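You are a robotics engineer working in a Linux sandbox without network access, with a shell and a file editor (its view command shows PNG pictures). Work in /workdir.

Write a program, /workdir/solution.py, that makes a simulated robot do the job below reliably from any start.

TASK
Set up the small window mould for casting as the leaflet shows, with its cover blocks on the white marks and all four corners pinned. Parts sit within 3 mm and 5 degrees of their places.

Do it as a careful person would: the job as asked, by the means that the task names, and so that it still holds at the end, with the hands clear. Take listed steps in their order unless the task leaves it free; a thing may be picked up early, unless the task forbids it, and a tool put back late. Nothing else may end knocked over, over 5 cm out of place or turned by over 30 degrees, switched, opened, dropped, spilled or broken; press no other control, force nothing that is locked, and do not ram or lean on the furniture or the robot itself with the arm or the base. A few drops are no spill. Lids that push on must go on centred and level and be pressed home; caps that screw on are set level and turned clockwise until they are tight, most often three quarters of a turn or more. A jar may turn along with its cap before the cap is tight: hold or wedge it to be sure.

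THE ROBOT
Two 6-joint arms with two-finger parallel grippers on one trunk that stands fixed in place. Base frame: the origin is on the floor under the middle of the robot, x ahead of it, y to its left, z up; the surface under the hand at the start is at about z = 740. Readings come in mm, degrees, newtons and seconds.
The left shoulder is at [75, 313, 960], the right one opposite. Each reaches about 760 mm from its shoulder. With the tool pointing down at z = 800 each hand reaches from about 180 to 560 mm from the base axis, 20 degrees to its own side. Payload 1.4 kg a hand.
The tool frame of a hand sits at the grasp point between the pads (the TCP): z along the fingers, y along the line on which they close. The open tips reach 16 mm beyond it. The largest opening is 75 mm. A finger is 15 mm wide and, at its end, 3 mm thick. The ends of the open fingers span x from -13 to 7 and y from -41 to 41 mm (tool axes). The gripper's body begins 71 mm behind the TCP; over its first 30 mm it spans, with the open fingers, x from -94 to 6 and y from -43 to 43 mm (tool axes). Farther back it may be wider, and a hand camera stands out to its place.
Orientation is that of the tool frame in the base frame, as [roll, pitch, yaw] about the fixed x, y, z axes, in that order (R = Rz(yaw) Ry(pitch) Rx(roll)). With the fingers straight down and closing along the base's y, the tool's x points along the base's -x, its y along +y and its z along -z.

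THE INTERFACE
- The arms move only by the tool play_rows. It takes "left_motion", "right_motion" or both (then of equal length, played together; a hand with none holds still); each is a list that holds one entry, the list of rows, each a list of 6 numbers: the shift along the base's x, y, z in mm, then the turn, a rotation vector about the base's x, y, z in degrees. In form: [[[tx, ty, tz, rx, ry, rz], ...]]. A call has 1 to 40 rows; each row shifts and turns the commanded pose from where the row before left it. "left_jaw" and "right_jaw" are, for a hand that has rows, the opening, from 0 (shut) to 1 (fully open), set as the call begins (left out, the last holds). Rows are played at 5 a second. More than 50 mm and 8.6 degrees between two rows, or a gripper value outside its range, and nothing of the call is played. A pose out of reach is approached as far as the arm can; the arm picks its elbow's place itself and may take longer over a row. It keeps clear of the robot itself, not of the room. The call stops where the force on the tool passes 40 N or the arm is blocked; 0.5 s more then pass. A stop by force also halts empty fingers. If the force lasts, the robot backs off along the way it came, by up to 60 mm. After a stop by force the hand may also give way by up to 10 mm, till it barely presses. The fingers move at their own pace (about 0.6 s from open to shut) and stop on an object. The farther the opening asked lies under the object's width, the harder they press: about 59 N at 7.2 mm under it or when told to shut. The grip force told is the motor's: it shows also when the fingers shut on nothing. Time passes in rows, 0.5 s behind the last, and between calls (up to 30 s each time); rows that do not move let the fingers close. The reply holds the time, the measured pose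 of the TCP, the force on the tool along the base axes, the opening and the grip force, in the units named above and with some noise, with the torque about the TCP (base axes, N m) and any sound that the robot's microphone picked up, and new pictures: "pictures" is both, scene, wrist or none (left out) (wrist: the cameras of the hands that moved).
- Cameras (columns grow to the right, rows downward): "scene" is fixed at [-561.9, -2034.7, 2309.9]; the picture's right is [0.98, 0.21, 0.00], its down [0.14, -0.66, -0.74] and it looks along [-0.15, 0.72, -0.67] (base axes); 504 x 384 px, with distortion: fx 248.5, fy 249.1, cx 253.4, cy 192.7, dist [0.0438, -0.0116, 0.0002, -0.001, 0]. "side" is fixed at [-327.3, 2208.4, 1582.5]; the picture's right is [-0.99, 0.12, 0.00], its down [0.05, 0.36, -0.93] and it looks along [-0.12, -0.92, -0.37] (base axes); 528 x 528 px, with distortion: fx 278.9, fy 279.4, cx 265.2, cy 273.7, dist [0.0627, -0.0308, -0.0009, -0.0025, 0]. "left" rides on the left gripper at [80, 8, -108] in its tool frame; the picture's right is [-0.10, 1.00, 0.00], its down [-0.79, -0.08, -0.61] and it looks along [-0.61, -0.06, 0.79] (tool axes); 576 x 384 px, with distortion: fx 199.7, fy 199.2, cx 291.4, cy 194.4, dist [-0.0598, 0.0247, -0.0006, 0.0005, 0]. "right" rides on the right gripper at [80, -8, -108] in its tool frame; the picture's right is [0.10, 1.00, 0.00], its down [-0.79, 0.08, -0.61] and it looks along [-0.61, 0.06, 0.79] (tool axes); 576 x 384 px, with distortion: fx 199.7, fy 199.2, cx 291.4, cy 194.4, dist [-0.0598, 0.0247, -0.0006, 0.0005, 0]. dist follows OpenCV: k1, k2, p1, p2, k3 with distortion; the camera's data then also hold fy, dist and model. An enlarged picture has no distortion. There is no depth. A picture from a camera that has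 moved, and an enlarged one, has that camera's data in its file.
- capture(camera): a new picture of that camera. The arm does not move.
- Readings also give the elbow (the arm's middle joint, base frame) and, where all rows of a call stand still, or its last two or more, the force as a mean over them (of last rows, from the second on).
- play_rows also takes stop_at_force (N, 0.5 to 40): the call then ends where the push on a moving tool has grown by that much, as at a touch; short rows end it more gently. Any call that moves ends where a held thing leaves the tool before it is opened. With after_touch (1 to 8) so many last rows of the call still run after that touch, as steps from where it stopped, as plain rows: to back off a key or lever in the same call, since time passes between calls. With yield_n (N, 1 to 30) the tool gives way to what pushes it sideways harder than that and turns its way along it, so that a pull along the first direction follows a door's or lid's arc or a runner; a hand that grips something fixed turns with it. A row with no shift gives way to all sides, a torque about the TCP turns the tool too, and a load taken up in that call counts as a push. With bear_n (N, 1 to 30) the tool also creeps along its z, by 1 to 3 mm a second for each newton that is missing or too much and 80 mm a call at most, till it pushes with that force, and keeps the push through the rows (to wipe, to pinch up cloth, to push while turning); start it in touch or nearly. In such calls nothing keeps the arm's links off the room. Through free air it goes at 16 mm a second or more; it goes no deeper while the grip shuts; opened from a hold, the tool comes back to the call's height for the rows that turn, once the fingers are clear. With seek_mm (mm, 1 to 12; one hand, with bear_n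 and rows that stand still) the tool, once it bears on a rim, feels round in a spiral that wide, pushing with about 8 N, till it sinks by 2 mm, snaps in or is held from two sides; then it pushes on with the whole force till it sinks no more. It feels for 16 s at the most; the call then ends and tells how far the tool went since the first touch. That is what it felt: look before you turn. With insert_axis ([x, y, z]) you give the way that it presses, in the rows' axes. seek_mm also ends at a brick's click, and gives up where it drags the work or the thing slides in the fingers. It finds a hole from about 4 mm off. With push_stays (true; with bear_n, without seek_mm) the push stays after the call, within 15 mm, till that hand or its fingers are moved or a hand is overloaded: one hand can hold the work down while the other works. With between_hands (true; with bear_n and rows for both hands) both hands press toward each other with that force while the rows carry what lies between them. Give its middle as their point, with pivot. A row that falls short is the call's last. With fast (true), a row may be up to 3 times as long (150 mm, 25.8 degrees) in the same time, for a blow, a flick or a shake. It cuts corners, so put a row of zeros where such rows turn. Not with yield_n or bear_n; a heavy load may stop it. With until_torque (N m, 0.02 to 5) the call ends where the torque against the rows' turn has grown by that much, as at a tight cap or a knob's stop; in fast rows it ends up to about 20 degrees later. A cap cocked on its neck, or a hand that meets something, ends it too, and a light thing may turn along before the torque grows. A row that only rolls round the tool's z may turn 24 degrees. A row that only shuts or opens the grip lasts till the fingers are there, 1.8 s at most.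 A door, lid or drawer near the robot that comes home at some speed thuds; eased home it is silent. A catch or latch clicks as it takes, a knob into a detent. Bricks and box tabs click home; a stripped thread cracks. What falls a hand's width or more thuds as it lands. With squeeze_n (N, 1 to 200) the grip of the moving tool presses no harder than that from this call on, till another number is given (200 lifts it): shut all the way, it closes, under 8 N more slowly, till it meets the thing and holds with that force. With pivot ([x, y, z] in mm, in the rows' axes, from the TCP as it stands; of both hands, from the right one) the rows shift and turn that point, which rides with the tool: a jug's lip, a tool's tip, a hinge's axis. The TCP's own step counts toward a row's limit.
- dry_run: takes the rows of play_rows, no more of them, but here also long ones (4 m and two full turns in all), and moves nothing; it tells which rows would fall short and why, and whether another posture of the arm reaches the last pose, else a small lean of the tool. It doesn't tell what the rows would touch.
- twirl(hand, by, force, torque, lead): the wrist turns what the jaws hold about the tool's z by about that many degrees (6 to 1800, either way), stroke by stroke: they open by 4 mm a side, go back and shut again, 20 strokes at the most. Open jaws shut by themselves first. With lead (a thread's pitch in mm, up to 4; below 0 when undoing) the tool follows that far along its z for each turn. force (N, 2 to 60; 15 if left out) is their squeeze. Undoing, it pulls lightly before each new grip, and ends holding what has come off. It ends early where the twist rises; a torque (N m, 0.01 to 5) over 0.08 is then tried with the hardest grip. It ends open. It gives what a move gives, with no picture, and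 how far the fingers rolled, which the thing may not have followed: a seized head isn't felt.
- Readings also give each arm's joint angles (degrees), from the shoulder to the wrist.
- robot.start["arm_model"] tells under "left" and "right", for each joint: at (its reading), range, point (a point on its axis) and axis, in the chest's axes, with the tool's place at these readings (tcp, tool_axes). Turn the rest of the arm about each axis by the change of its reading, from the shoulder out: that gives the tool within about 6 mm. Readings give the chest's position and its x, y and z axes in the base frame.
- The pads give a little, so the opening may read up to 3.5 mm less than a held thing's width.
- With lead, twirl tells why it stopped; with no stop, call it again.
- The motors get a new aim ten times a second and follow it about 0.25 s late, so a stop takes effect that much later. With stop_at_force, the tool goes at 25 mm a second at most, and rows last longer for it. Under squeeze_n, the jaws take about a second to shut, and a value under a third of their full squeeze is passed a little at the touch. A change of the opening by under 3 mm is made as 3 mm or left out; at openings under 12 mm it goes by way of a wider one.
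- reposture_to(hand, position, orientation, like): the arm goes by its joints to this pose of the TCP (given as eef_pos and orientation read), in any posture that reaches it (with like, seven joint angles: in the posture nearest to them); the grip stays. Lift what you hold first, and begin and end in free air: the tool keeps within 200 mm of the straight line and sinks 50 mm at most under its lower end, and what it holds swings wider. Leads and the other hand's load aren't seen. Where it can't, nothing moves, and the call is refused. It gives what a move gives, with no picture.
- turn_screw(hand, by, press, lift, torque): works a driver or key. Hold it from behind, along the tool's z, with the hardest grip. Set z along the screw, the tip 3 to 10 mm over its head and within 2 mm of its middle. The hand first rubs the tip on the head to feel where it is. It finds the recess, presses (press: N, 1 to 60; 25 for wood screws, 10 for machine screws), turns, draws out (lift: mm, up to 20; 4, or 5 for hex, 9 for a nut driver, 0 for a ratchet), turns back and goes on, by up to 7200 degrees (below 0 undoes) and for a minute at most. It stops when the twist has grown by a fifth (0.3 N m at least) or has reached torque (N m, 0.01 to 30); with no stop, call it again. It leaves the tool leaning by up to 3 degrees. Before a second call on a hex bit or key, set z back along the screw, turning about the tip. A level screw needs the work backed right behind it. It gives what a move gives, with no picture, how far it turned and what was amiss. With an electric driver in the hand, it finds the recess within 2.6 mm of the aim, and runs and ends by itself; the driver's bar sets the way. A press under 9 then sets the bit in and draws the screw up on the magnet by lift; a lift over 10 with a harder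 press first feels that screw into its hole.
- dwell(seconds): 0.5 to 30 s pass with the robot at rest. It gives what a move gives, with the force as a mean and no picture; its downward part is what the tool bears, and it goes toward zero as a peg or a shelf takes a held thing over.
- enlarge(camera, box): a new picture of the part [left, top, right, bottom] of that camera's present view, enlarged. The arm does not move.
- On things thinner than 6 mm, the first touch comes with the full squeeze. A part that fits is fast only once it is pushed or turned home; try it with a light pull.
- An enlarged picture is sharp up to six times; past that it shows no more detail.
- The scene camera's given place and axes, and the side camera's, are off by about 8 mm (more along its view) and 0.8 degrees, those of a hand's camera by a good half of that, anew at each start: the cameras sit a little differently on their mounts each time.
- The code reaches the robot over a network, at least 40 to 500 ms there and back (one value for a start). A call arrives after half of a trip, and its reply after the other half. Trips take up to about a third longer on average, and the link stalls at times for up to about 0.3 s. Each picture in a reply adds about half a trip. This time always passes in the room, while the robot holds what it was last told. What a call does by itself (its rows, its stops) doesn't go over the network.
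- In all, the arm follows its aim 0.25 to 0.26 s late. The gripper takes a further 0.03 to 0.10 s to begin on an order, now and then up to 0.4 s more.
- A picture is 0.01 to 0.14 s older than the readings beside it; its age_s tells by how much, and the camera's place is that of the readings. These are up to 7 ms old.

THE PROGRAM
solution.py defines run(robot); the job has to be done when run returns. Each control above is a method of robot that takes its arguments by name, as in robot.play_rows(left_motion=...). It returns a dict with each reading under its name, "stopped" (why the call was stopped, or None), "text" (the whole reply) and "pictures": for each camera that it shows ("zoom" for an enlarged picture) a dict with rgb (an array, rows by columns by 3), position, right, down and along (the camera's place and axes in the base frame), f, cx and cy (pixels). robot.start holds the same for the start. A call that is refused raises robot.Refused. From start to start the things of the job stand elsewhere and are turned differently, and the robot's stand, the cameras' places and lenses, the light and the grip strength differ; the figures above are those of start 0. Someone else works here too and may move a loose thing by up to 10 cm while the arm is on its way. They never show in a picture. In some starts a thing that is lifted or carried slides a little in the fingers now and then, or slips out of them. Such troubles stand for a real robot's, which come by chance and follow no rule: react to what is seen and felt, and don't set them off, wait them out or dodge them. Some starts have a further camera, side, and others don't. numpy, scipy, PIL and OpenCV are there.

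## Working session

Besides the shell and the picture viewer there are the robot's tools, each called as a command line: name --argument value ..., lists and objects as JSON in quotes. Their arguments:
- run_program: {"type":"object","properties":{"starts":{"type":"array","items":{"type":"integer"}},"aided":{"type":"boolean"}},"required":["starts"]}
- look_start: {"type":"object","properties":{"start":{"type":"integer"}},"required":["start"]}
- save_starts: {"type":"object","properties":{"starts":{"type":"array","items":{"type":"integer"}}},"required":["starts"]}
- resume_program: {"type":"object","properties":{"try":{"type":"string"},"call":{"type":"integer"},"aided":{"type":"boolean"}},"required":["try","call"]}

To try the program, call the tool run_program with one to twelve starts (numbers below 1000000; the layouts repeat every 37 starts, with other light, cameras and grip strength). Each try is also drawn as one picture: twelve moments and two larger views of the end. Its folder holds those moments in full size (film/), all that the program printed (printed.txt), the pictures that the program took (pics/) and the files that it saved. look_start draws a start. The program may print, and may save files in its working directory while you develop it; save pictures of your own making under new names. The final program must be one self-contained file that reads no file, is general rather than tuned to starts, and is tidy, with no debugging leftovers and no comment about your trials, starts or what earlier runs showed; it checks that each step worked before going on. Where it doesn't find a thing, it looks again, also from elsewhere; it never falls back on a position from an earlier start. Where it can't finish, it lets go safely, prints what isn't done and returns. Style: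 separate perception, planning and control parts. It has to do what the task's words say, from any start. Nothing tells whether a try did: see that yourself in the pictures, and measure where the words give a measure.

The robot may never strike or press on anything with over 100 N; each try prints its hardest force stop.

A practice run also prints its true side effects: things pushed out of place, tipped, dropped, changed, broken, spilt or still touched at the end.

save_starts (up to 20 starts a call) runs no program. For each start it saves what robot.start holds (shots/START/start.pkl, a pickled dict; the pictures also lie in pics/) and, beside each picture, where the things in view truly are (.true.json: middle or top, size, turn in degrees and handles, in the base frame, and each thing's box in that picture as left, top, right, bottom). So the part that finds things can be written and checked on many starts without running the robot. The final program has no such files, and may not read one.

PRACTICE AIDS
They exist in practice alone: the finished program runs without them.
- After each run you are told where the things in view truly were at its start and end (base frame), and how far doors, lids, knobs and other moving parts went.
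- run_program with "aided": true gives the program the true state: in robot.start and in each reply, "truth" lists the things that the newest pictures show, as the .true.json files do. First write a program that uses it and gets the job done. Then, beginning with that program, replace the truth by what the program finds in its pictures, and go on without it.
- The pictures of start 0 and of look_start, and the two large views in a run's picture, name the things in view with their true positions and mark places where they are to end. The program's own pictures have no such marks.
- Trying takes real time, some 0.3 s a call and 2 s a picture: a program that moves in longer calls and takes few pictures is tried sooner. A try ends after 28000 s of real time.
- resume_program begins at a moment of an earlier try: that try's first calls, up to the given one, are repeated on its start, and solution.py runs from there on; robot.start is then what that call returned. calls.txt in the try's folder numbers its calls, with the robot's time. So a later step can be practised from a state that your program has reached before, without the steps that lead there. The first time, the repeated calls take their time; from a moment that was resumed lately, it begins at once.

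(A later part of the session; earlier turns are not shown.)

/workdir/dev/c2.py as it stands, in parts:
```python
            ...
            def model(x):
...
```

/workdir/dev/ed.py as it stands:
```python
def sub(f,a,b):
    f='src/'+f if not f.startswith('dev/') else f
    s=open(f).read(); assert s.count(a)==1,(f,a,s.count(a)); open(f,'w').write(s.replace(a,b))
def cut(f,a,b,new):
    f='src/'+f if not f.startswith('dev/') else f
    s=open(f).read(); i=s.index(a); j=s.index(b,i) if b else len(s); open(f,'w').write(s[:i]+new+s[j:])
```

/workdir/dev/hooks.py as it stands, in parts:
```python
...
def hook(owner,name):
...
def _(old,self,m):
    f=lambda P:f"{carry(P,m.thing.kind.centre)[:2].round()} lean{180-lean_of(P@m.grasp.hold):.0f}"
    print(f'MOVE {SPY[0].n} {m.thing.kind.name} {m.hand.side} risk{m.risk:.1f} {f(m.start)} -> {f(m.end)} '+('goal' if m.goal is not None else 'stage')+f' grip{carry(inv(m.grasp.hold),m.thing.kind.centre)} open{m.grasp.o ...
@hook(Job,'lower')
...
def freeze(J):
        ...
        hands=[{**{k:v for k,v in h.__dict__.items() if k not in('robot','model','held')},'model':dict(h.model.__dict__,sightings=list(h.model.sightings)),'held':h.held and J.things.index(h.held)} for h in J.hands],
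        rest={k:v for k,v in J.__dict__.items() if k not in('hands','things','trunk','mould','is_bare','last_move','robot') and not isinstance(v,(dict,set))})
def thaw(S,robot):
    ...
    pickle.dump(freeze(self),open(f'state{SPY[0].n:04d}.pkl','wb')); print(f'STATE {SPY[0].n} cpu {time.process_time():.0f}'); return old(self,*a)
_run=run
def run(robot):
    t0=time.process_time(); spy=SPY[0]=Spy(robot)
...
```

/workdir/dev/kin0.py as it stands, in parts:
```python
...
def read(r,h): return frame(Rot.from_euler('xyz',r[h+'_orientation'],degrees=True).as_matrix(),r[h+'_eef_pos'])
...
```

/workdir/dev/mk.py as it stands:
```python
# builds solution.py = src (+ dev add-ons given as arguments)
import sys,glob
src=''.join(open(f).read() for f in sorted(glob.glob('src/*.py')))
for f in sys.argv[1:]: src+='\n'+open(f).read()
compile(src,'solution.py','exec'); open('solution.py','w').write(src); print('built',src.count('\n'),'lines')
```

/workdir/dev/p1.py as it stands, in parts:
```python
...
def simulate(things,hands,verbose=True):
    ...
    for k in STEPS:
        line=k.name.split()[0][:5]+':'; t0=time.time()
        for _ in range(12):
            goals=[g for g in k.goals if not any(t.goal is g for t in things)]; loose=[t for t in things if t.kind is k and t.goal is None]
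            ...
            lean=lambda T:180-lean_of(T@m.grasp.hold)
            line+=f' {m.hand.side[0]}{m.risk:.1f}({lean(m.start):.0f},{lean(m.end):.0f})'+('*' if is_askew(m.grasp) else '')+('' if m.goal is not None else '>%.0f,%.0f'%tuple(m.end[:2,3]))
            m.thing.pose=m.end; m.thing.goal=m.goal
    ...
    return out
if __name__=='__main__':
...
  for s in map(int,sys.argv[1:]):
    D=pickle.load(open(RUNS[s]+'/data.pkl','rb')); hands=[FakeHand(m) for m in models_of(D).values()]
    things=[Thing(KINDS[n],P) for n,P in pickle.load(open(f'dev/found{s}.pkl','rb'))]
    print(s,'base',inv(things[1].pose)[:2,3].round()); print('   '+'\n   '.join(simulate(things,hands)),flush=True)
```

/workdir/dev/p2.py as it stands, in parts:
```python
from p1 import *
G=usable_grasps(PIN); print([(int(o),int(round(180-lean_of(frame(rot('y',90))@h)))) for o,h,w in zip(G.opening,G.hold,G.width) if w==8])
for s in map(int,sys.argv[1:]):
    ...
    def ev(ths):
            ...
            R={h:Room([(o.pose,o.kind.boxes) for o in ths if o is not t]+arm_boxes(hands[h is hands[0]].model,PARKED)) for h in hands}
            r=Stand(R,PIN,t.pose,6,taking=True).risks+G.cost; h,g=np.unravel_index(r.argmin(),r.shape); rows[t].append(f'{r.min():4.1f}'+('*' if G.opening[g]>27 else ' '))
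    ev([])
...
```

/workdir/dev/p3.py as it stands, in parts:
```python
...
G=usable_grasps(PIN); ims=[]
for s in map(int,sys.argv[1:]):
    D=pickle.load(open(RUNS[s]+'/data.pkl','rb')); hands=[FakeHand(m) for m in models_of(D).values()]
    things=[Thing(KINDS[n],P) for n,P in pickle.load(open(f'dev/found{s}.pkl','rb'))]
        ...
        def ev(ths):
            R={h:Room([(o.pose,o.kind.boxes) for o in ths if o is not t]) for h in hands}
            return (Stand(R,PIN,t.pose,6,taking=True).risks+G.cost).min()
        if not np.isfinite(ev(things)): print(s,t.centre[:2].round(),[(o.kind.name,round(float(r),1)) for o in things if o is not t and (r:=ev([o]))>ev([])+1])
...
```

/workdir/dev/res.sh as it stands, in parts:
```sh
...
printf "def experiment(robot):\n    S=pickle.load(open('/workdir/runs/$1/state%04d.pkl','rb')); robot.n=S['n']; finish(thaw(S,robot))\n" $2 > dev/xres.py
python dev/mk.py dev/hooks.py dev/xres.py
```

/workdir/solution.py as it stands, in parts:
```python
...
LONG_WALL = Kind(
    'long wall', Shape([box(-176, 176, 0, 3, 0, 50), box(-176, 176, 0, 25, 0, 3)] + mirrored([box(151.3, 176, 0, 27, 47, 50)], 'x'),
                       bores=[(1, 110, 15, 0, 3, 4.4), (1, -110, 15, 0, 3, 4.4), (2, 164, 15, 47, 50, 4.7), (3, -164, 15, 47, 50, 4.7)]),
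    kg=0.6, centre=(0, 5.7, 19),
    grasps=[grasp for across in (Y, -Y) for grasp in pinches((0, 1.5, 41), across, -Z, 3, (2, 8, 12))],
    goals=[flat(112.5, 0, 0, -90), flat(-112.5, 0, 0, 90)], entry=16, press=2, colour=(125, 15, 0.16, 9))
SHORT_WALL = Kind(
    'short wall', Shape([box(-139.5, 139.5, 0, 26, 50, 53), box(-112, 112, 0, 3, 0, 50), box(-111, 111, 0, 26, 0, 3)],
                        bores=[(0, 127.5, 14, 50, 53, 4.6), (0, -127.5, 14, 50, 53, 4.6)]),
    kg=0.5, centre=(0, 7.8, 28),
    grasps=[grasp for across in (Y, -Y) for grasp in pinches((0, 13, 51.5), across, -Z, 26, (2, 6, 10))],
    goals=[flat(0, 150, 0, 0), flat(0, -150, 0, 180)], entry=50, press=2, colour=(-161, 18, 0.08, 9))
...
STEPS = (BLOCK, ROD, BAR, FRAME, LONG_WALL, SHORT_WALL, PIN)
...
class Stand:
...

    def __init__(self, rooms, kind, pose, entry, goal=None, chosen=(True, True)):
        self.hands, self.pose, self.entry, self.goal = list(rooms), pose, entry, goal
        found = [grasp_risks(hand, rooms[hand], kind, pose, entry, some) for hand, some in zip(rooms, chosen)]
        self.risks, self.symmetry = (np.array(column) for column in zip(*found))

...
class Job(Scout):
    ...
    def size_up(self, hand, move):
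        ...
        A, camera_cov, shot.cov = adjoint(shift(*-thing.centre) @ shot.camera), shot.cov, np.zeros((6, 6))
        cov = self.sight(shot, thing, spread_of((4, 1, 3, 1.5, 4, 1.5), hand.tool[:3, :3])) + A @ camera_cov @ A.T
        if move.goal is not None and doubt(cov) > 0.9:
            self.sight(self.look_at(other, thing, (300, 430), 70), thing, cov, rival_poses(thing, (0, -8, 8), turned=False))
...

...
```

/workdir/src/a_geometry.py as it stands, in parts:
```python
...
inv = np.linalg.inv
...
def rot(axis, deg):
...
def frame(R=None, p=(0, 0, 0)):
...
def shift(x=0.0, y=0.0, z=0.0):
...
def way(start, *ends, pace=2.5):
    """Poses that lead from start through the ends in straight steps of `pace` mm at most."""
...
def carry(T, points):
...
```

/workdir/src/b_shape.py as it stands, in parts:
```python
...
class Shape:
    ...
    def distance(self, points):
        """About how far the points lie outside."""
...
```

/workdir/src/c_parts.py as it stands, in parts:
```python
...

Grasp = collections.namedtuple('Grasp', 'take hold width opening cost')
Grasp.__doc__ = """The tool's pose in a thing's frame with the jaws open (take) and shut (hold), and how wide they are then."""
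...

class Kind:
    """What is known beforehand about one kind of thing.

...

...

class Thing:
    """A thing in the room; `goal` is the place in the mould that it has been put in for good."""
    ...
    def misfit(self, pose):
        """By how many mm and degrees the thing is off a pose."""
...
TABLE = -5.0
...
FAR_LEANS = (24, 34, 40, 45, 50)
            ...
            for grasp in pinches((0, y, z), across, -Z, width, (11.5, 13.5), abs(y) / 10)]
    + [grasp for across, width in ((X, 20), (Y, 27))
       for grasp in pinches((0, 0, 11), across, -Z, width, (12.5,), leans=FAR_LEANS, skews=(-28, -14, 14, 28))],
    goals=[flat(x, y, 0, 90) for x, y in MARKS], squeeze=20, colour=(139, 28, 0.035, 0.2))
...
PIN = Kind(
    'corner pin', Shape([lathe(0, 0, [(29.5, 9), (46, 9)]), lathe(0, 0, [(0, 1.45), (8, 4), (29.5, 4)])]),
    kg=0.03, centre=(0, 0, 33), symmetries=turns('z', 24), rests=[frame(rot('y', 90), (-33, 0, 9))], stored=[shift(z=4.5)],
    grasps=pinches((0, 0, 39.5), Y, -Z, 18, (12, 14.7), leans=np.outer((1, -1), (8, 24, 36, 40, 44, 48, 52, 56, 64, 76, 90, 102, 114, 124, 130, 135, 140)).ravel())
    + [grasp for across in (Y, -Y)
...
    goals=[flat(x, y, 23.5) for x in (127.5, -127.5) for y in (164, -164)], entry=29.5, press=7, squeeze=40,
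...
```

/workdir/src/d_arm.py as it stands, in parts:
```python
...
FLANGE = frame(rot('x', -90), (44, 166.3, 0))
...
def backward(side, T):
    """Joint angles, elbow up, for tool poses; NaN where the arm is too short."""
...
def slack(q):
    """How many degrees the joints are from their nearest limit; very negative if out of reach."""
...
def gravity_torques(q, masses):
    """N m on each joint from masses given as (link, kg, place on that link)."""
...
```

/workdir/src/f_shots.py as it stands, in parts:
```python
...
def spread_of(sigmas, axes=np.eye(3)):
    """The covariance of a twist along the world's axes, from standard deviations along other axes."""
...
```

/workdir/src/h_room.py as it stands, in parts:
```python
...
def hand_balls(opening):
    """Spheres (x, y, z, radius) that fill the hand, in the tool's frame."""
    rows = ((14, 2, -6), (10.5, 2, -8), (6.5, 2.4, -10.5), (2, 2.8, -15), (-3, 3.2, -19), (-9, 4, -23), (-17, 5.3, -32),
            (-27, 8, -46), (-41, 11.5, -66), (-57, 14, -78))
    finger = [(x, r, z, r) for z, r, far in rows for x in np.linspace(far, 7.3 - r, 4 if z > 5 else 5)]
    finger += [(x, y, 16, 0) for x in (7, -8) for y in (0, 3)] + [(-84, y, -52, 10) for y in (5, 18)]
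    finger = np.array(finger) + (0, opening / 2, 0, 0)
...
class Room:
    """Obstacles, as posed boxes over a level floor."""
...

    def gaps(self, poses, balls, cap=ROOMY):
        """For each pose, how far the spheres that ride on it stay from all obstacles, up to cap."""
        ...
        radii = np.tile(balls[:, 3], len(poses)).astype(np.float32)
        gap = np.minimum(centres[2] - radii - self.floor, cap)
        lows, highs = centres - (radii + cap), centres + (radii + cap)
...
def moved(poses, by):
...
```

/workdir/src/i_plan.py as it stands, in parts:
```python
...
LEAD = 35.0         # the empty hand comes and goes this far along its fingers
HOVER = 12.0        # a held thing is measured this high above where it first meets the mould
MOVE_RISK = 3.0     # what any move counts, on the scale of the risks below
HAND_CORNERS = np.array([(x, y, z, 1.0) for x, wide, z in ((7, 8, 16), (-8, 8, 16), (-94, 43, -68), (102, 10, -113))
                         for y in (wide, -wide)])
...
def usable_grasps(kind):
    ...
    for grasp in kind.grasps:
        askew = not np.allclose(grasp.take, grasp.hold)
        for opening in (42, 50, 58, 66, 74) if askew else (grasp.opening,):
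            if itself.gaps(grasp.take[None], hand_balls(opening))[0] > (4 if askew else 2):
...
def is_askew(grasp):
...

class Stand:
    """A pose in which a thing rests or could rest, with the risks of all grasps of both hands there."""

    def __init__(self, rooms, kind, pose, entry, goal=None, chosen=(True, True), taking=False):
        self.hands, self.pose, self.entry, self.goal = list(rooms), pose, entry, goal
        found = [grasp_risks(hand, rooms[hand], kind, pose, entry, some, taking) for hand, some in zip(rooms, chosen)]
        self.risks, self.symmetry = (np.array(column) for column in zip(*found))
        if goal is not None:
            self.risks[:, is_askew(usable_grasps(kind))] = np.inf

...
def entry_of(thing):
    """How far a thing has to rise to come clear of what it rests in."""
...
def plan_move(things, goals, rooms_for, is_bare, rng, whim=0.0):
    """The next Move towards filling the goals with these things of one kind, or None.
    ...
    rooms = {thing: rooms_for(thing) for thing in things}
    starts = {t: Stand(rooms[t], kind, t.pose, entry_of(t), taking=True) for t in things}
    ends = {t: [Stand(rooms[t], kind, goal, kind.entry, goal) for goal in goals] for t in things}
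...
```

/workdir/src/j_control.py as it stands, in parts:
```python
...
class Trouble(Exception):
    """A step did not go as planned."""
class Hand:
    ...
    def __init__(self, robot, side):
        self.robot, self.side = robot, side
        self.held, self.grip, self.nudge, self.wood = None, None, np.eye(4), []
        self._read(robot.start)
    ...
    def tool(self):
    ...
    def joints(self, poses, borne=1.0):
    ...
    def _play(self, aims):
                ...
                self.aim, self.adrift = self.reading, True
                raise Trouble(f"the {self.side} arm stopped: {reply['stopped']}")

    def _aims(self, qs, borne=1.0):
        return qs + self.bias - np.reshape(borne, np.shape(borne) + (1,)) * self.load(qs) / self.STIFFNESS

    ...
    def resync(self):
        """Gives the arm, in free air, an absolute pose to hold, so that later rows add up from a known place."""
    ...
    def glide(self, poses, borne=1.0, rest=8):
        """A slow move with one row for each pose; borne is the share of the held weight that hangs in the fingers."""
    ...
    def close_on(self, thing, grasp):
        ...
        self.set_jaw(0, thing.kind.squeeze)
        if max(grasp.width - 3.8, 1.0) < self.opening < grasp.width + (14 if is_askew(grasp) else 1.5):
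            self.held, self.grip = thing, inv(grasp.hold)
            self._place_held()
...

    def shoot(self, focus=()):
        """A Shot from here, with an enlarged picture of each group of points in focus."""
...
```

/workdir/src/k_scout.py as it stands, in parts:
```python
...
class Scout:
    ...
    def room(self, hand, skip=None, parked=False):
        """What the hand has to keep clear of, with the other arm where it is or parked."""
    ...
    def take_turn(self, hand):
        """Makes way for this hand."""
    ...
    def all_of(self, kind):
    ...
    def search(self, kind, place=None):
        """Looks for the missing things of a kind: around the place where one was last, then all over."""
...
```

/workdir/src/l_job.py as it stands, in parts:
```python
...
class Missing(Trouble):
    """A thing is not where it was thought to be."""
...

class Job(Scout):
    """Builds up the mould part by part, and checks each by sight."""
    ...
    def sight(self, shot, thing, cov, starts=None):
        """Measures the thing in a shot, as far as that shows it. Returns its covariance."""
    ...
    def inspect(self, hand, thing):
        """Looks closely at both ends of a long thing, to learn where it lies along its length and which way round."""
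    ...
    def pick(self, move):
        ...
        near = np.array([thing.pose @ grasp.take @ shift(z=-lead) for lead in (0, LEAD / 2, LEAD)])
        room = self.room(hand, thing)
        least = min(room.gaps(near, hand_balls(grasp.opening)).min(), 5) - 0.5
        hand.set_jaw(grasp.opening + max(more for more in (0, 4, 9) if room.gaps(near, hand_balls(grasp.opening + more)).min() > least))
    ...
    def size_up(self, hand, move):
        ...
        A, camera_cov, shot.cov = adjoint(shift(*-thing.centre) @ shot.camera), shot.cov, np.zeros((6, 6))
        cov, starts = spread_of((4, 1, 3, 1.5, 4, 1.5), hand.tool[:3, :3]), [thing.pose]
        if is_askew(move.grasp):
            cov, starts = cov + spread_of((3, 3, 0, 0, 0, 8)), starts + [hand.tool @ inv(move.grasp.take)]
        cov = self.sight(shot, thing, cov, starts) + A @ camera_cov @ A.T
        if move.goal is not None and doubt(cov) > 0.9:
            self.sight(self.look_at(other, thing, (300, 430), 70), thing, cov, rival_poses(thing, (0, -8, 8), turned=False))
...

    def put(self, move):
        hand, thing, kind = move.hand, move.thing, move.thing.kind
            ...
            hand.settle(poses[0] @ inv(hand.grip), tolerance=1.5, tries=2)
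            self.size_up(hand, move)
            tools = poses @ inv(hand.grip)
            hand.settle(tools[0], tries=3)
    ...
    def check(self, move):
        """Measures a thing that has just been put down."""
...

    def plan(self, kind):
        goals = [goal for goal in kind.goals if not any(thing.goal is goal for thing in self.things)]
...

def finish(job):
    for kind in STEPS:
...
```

View /workdir/pics/mont.png

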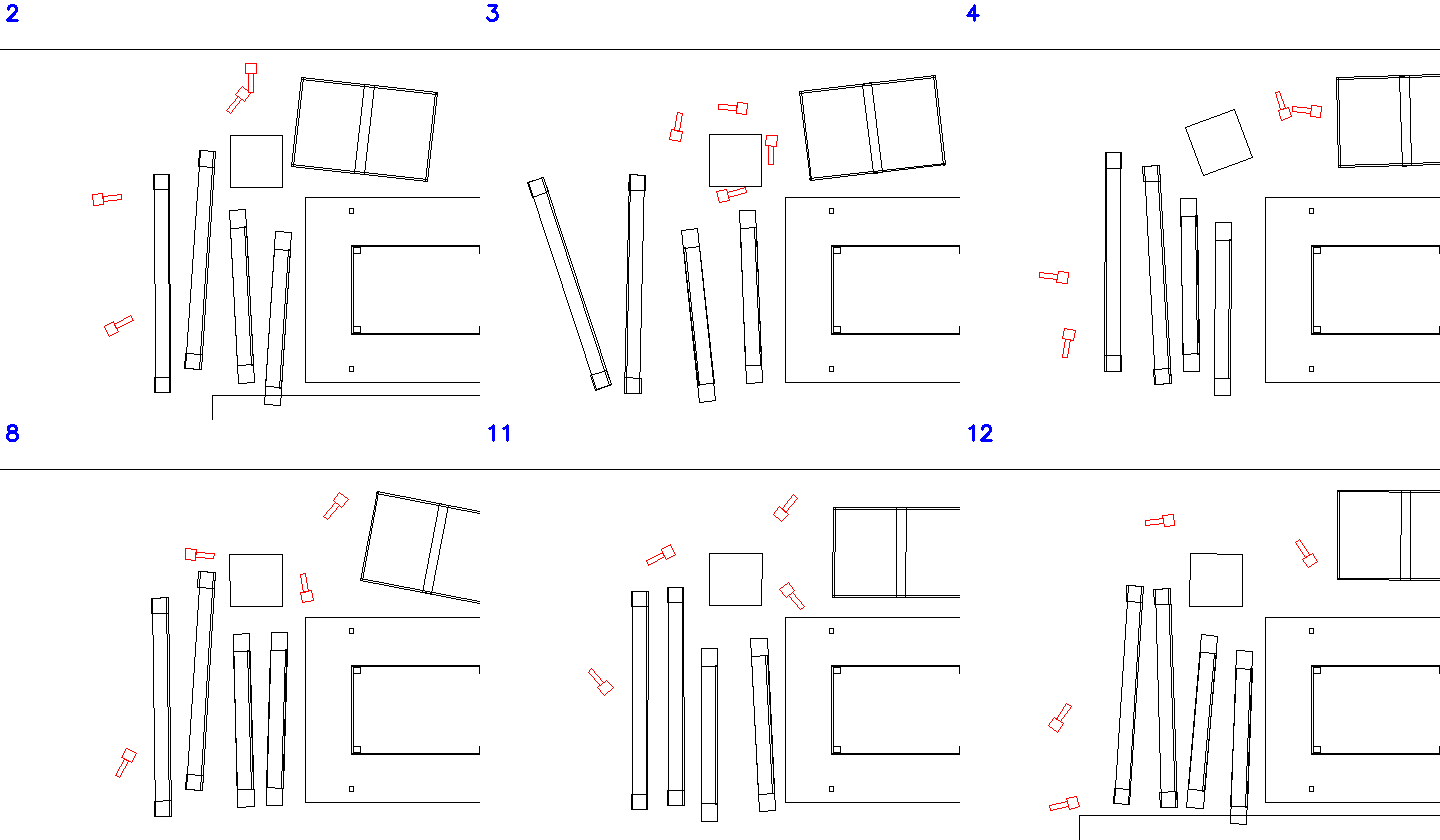

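```bash
cd /workdir; export OMP_NUM_THREADS=1; cat > dev/ee.py <<'EOF'
from ed import *
cut('c_parts.py','Grasp = collections','class Kind:','''Grasp = collections.namedtuple('Grasp', 'tool width askew cost')
Grasp.__doc__ = """The tool's pose in a thing's frame and the thing's width there. Jaws that are askew may turn the thing."""
JAW_PLAY = 9.0


def pinches(point, across, down, width, depths, cost=0.0, leans=np.arange(-54, 55, 6), skews=(0,), length=0.0):
    """Grasps that close along `across` on a point, which lies `depth` from the TCP towards the fingertips.

    A shallower hold costs more, and so does one that is askew on a face of this length.
    """
    upright = np.c_[np.cross(across, down), across, down]
    return [Grasp(frame(upright @ rot('z', skew) @ rot('y', lean), point) @ shift(0.5, 0, -depth),
                  round(rot('z', -abs(skew))[0] @ (width, length, 0)), skew != 0, cost + depth / 10 + abs(skew) / 15)
            for lean, depth, skew in itertools.product(leans, depths, skews)]


''')
sub('c_parts.py',"""    + [grasp for across, width in ((X, 20), (Y, 27))
       for grasp in pinches((0, 0, 11), across, -Z, width, (12.5,), leans=FAR_LEANS, skews=(-28, -14, 14, 28))],""",
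"""    + [grasp for across, width, length in ((X, 20, 28), (Y, 27, 20))
       for grasp in pinches((0, 0, 11), across, -Z, width, (12.5,), 1, FAR_LEANS, (-24, -12, 12, 24), length)],""")
sub('c_parts.py',"""       for grasp in pinches((0, 0, 15), across, X, 8, (14,), leans=FAR_LEANS, skews=(-20, 20, -40, 40, -55, 55, -70, 70))],""",
"""       for grasp in pinches((0, 0, 38), across, X, 18, (14,), 1, (0, 12) + FAR_LEANS, (-32, -16, 16, 32), 16.5)],""")
sub('c_parts.py',"(8, 24, 36, 40, 44, 48, 52, 56, 64, 76, 90, 102, 114, 124, 130, 135, 140)","(8, 24, 36, 40, 44, 48, 52, 56, 62, 70, 80, 90, 100, 110, 118, 124, 130, 135, 140)")
cut('i_plan.py','HAND_CORNERS','class Stand','''TIP_CORNERS = np.array([(6, 0, 15.5, 1), (-6.5, 0, 15.5, 1)])
HAND_CORNERS = np.array([(x, y, z, 1) for x, wide, z in ((-94, 43, -68), (102, 10, -113)) for y in (wide, -wide)])


@functools.cache
def usable_grasps(kind):
    """The grasps in which the hand clears the thing itself, as one Grasp of arrays."""
    itself = Room([(np.eye(4), kind.boxes)], floor=-np.inf)
    good = [grasp for grasp in kind.grasps if itself.gaps(grasp.tool[None], hand_balls(grasp.width + JAW_PLAY))[0] > 2]
    return Grasp(*(np.array(column) for column in zip(*good)))


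def grasp_risks(hand, room, kind, pose, entry, chosen):
    """For each grasp, the risk of using it on a thing that rests at this pose, and the best of the thing's symmetries.

    A fingertip may just brush the table. Without a room, this is a quick and hopeful estimate from the arm's reach.
    """
    grasps = usable_grasps(kind)
    tools = pose @ kind.symmetries[:, None] @ grasps.tool
    tips = (tools[..., 2, :] @ TIP_CORNERS.T).min(-1) - np.abs(tools[..., 2, 1]) * (grasps.width / 2 + 2.5) - TABLE
    lowest = np.minimum(tips + 2, (tools[..., 2, :] @ HAND_CORNERS.T).min(-1) - TABLE)
    index = np.nonzero((tools[..., 2, 2] < -0.35) & (lowest > 1) & chosen)
    tools, widths, tight = tools[index], grasps.width[index[1]], np.exp(-lowest[index] / 1.8)
    spare = slack(backward(hand.side, inv(hand.model.stand) @ tools) - hand.model.x[6:12]) + 1
    for poses in (tools, tools @ shift(z=-LEAD), moved(tools, (entry + HOVER) * Z)) if room else ():
        for width in np.unique(widths):
            some = np.flatnonzero((spare > 1.5) & (tight < 0.65) & (widths == width))
            if len(some):
                qs = hand.model.joints(poses[some])
                sag = gravity_torques(qs, [(5, kind.kg, FLANGE[:3, 3])]) / hand.STIFFNESS
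                spare[some] = np.minimum.reduce([spare[some], slack(qs), slack(qs - sag) + 1])
                gaps = room.gaps(poses[some], hand_balls(width + JAW_PLAY), cap=12, floor=False)
                tight[some] += np.exp(-np.maximum(gaps, 0) / 1.8)
    risks = np.full(lowest.shape, np.inf)
    risk = 4 * tight + 3 * np.exp(-np.maximum(spare, 0) / 3) + 1 + tools[:, 2, 2]
    risks[index] = np.where((spare > 1.5) & (tight < 0.65), risk, np.inf)
    return risks.min(0), risks.argmin(0)


''')
sub('i_plan.py',", chosen=(True, True), taking=False)",", chosen=(True, True))")
sub('i_plan.py',"entry, some, taking)","entry, some)")
sub('i_plan.py',"is_askew(usable_grasps(kind))","usable_grasps(kind).askew")
sub('i_plan.py',", taking=True","")
sub('i_plan.py',"itself = Room([(np.eye(4), kind.boxes)], floor=-np.inf)\n    good = [grasp for grasp in kind.grasps if itself.gaps(grasp.tool[None], hand_balls(grasp.width + JAW_PLAY))[0] > 2]",
"good = []\n    for grasp in kind.grasps:\n        balls = hand_balls(grasp.width + JAW_PLAY)\n        if (kind.shape.distance(carry(grasp.tool, balls[:, :3])) - balls[:, 3]).min() > 2:\n            good.append(grasp)")
sub('h_room.py',"def gaps(self, poses, balls, cap=ROOMY):","def gaps(self, poses, balls, cap=ROOMY, floor=True):")
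sub('h_room.py',"gap = np.minimum(centres[2] - radii - self.floor, cap)","gap = np.minimum(centres[2] - radii - (self.floor if floor else -np.inf), cap)")
sub('h_room.py',"for x in (7, -8) for y in (0, 3)]","for x in (6, -6.5) for y in (0, 2.5)]")
sub('h_room.py',"[(x, y, 16, 0) for x","[(x, y, 15.5, 0) for x")
sub('h_room.py',"rows = ((14, 2, -6), (10.5, 2, -8)","rows = ((13.5, 1.7, -5.5), (10.5, 2, -8)")
sub('h_room.py',"np.linspace(far, 7.3 - r,","np.linspace(far, 6.5 - r,")
sub('h_room.py',"(-27, 8, -46), (-41, 11.5, -66), (-57, 14, -78))","(-27, 8, -40), (-41, 11.5, -56), (-57, 14, -78))")
s=open('src/l_job.py').read().replace('grasp.take','grasp.tool').replace('grasp.opening','opening').replace('is_askew(move.grasp)','move.grasp.askew'); open('src/l_job.py','w').write(s)
sub('l_job.py',"        room = self.room(hand, thing)\n","        room, opening = self.room(hand, thing), grasp.width + JAW_PLAY\n")
sub('l_job.py',"""        cov, starts = spread_of((4, 1, 3, 1.5, 4, 1.5), hand.tool[:3, :3]), [thing.pose]
        if move.grasp.askew:
            cov, starts = cov + spread_of((3, 3, 0, 0, 0, 8)), starts + [hand.tool @ inv(move.grasp.tool)]
        cov = self.sight(shot, thing, cov, starts) + A @ camera_cov @ A.T
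""","""        cov = self.sight(shot, thing, spread_of((4, 1, 3, 1.5, 4, 1.5), hand.tool[:3, :3])) + A @ camera_cov @ A.T
""")
sub('l_job.py',"            self.size_up(hand, move)\n","            if not move.grasp.askew:\n                self.size_up(hand, move)\n")
sub('j_control.py',"""        if max(grasp.width - 3.8, 1.0) < self.opening < grasp.width + (14 if is_askew(grasp) else 1.5):
            self.held, self.grip = thing, inv(grasp.hold)""","""        if max(grasp.width * (0.55 if grasp.askew else 1) - 3.8, 1.0) < self.opening < grasp.width + 1.5 + 3 * grasp.askew:
            self.held, self.grip = thing, inv(grasp.tool)""")
for f in ('dev/hooks.py','dev/p1.py','dev/p2.py','dev/p3.py'):
    s=open(f).read().replace('grasp.hold','grasp.tool').replace(',taking=True','').replace('is_askew(m.grasp)','m.grasp.askew').replace("open{m.grasp.opening:.0f}","askew{m.grasp.askew:d}").replace('G.opening[g]>27','G.askew[g]'); open(f,'w').write(s)
cut('dev/p2.py',"; print([(int","\nfor s in","; print(len(G.cost),len(PIN.grasps))")
sub('dev/hooks.py',"askew{m.grasp.askew:d}","askew{int(m.grasp.askew)}")
EOF
python dev/ee.py;python dev/p2.py 0 2 3 4 5 6 7 8 9 10 11 12
```

```text
122 132
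2 [352. 273.] d609 ang6  1.8   inf   inf   inf   inf 
3 [236. 207.] d595 ang6  1.7   inf   inf   inf   inf 
3 [293. 260.] d646 ang91  2.5   inf   inf   inf   inf 
3 [153. 281.] d505 ang107  1.4   inf   inf   inf   3.9 
4 [288. 155.] d628 ang157  1.9   3.8   3.8   inf   inf 
8 [335. 131.] d653 ang26  2.1   4.3   4.3   4.3   4.3 
```

```bash
cd /workdir; export OMP_NUM_THREADS=1; cat > dev/ee.py <<'EOF'
from ed import *
sub('dev/p1.py',"        line=k.name","""        if os.environ.get('K') and str(STEPS.index(k)) not in os.environ['K']:
            for t,g in zip([t for t in things if t.kind is k],k.goals): t.pose=g; t.goal=g
            continue
        line=k.name""")
sub('dev/p1.py',"  print({k.name:(len(usable_grasps(k).cost),len(k.grasps)) for k in STEPS})\n","")
sub('dev/p1.py',"print(s,'base',inv(things[1].pose)[:2,3].round()); print('   '+'\\n   '.join(simulate(things,hands)),flush=True)","print(s,'\\n   '.join(simulate(things,hands)),flush=True)")
sub('dev/p1.py',"range(12)","range(14)")
EOF
python dev/ee.py; export K=6; (python dev/p1.py 0 2 3 4 5 6 > /tmp/a.txt & python dev/p1.py 7 8 9 10 11 12 > /tmp/b.txt; wait; cat /tmp/a.txt /tmp/b.txt)
```

```text
0 corne: l5.7(50,40) l5.7(38,52) l4.5(10,10)>-29,182 l5.5(42,48) l5.2(40,40)>186,7 r5.5(50,40) 18s
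2 corne: l4.4(0,0)>187,38 l4.4(0,0)>21,190 l5.5(42,48) l4.5(10,10)>190,87 l5.1(10,18)>73,178 l5.5(50,40) l5.1(25,20)>-44,182 l9.0(44,56) FAIL[352,273:inf goals 0.1] 57s
3 corne: l5.0(34,34)>-61,208 l5.5(42,48) l6.9(45,0)>-44,205 l5.5(42,48) FAIL[236,207:inf 293,260:inf goals 0.1 0.1] 35s
4 corne: l7.5(44,56) l5.5(50,40) l5.3(31,10)>-29,182 l5.5(42,48) l11.5(34,34)*>-145,166 l5.5(42,48) 23s
5 corne: l4.4(0,0)>-61,208 l5.9(34,56) l5.5(42,48) l4.9(28,28)>99,214 l5.5(42,48) l6.2(28,28)>54,195 l5.5(42,48) 34s
6 corne: l5.6(42,48) r8.3(44,56) l4.7(0,0)>194,64 l4.5(10,10)>-38,197 l5.5(42,48) l5.0(25,20)>-46,199 l5.5(42,48) 39s
7 corne: l5.7(50,40) l5.5(50,40) l5.5(50,40) l5.6(42,48)
8 corne: l5.6(42,48) l4.7(20,20)>-32,181 l5.5(42,48) l7.2(40,62) l9.1(44,34)>-38,200 l5.6(38,52) 16s
9 corne: l5.8(20,25)>-91,188 l5.6(38,52) l4.7(20,20)>-68,189 l5.5(42,48) l5.1(18,10)>16,183 l5.5(42,48) l5.9(15,0)>-31,183 l5.5(42,48) 31s
10 corne: l6.9(40,62) l4.7(20,20)>-32,181 l5.8(34,56) l5.5(42,48) l4.5(10,10)>-109,-204 r5.5(42,48) 23s
11 corne: l4.6(10,10)>-6,207 l5.5(42,48) l4.6(10,10)>-42,-179 l6.3(40,52) r6.0(28,62) l5.3(31,10)>54,195 l5.5(42,48) 36s
12 corne: l5.5(42,48) l7.3(44,56) l4.7(15,0)>57,188 l5.5(46,44) l7.5(34,56) 16s
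```

```bash
cd /workdir; export OMP_NUM_THREADS=1; cat > dev/ee.py <<'EOF'
from ed import *
cut('l_job.py','    def plan(','def finish(','''    def plan(self, kind, whim):
        goals = [goal for goal in kind.goals if not any(thing.goal is goal for thing in self.things)]
        loose = [thing for thing in self.all_of(kind) if thing.goal is None]
        if not loose:
            raise Hopeless(f'a {kind.name} is nowhere to be seen')
        move = plan_move(loose, goals, lambda thing: {hand: self.room(hand, thing, parked=True) for hand in self.hands},
                         self.is_bare, self.rng, whim)
        if move is None:
            raise Hopeless(f'no {kind.name} is within reach')
        return move

    def make_move(self, kind, whim):
        move = self.plan(kind, whim)
        if not kind.small:
            self.take_turn(move.hand)
            self.inspect(move.hand, move.thing)
            move = self.plan(kind, whim)
        self.take_turn(move.hand)
        self.move = move
        self.pick(move)
        self.put(move)
        self.check(move)
        distance, angle = move.thing.misfit(move.end)
        if distance < 2.0 and angle < 3:
            move.thing.goal = move.goal

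    def recover(self):
        """Brings both hands, empty, back into free air. What a hand still holds goes back to where it came from."""
        for hand in self.hands:
            lost = hand.held if hand.held and not hand.still_holds() else None
            if lost:
                hand.held = None
            if hand.adrift:
                hand.glide(way(hand.tool, shift(z=25) @ hand.tool), rest=3)
                hand.resync()
            if lost:
                raise Missing(lost)
            if hand.held:
                back = self.move._replace(end=self.move.start, entry=entry_of(Thing(hand.held.kind, self.move.start)), goal=None)
                self.put(back, careful=False)
                self.check(back)

    def install(self, kind):
        troubles, upset = 0, None
        for _ in range(5 * len(kind.goals) + 6):
            if sum(thing.goal is not None for thing in self.all_of(kind)) == len(kind.goals):
                return
            try:
                self.recover()
                if isinstance(upset, Missing):
                    self.things.remove(upset.thing)
                    place, upset = upset.thing.centre, None
                    self.search(kind, place)
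                elif len(self.all_of(kind)) < len(kind.goals):
                    self.search(kind)
                self.make_move(kind, 0.5 * troubles)
            except Trouble as trouble:
                print(trouble)
                troubles, upset = troubles + 1, trouble if not any(hand.held for hand in self.hands) else None
        raise Hopeless(f'the {kind.name}s would not go into their places')


''')
sub('l_job.py','class Job(Scout):','''class Hopeless(Exception):
    """The job cannot be finished."""


class Job(Scout):''')
sub('l_job.py',"def put(self, move):","def put(self, move, careful=True):")
sub('l_job.py',"            if not move.grasp.askew:\n","            if careful and not move.grasp.askew:\n")
sub('j_control.py',"""            self.held, self.grip = thing, inv(grasp.tool)""","""            self.held, self.grip, self.held_width = thing, inv(grasp.tool), self.opening""")
sub('j_control.py',"self.held, self.grip, self.nudge, self.wood = None, None, np.eye(4), []","self.held, self.grip, self.held_width, self.nudge, self.wood = None, None, 0.0, np.eye(4), []")
sub('j_control.py',"    def shoot(self",'''    def still_holds(self):
        return self.opening > 0.4 * self.held_width

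    def shoot(self''')
sub('j_control.py',"""stopped: {reply['stopped']}")
""","""stopped: {reply['stopped']}")
            if self.held and not self.still_holds():
                raise Trouble(f'the {self.side} hand has lost a {self.held.kind.name}')
""")
sub('dev/hooks.py',"_run=run\n","""@hook(Job,'install')
def _(old,self,kind):
    try: old(self,kind)
    except Hopeless as e:
        print('HOPELESS',e)
        if any(h.held for h in self.hands) or kind is LONG_WALL or kind is SHORT_WALL: raise
@hook(Job,'recover')
def _(old,self):
    if any(h.held or h.adrift for h in self.hands): print('RECOVER',SPY[0].n,[(h.held and h.held.kind.name,h.adrift,h.opening) for h in self.hands])
    old(self)
_run=run
""")
sub('dev/hooks.py',"'last_move','robot')","'last_move','robot','move')")
EOF
python dev/ee.py && python dev/mk.py dev/hooks.py
```

```text
built 2003 lines
```

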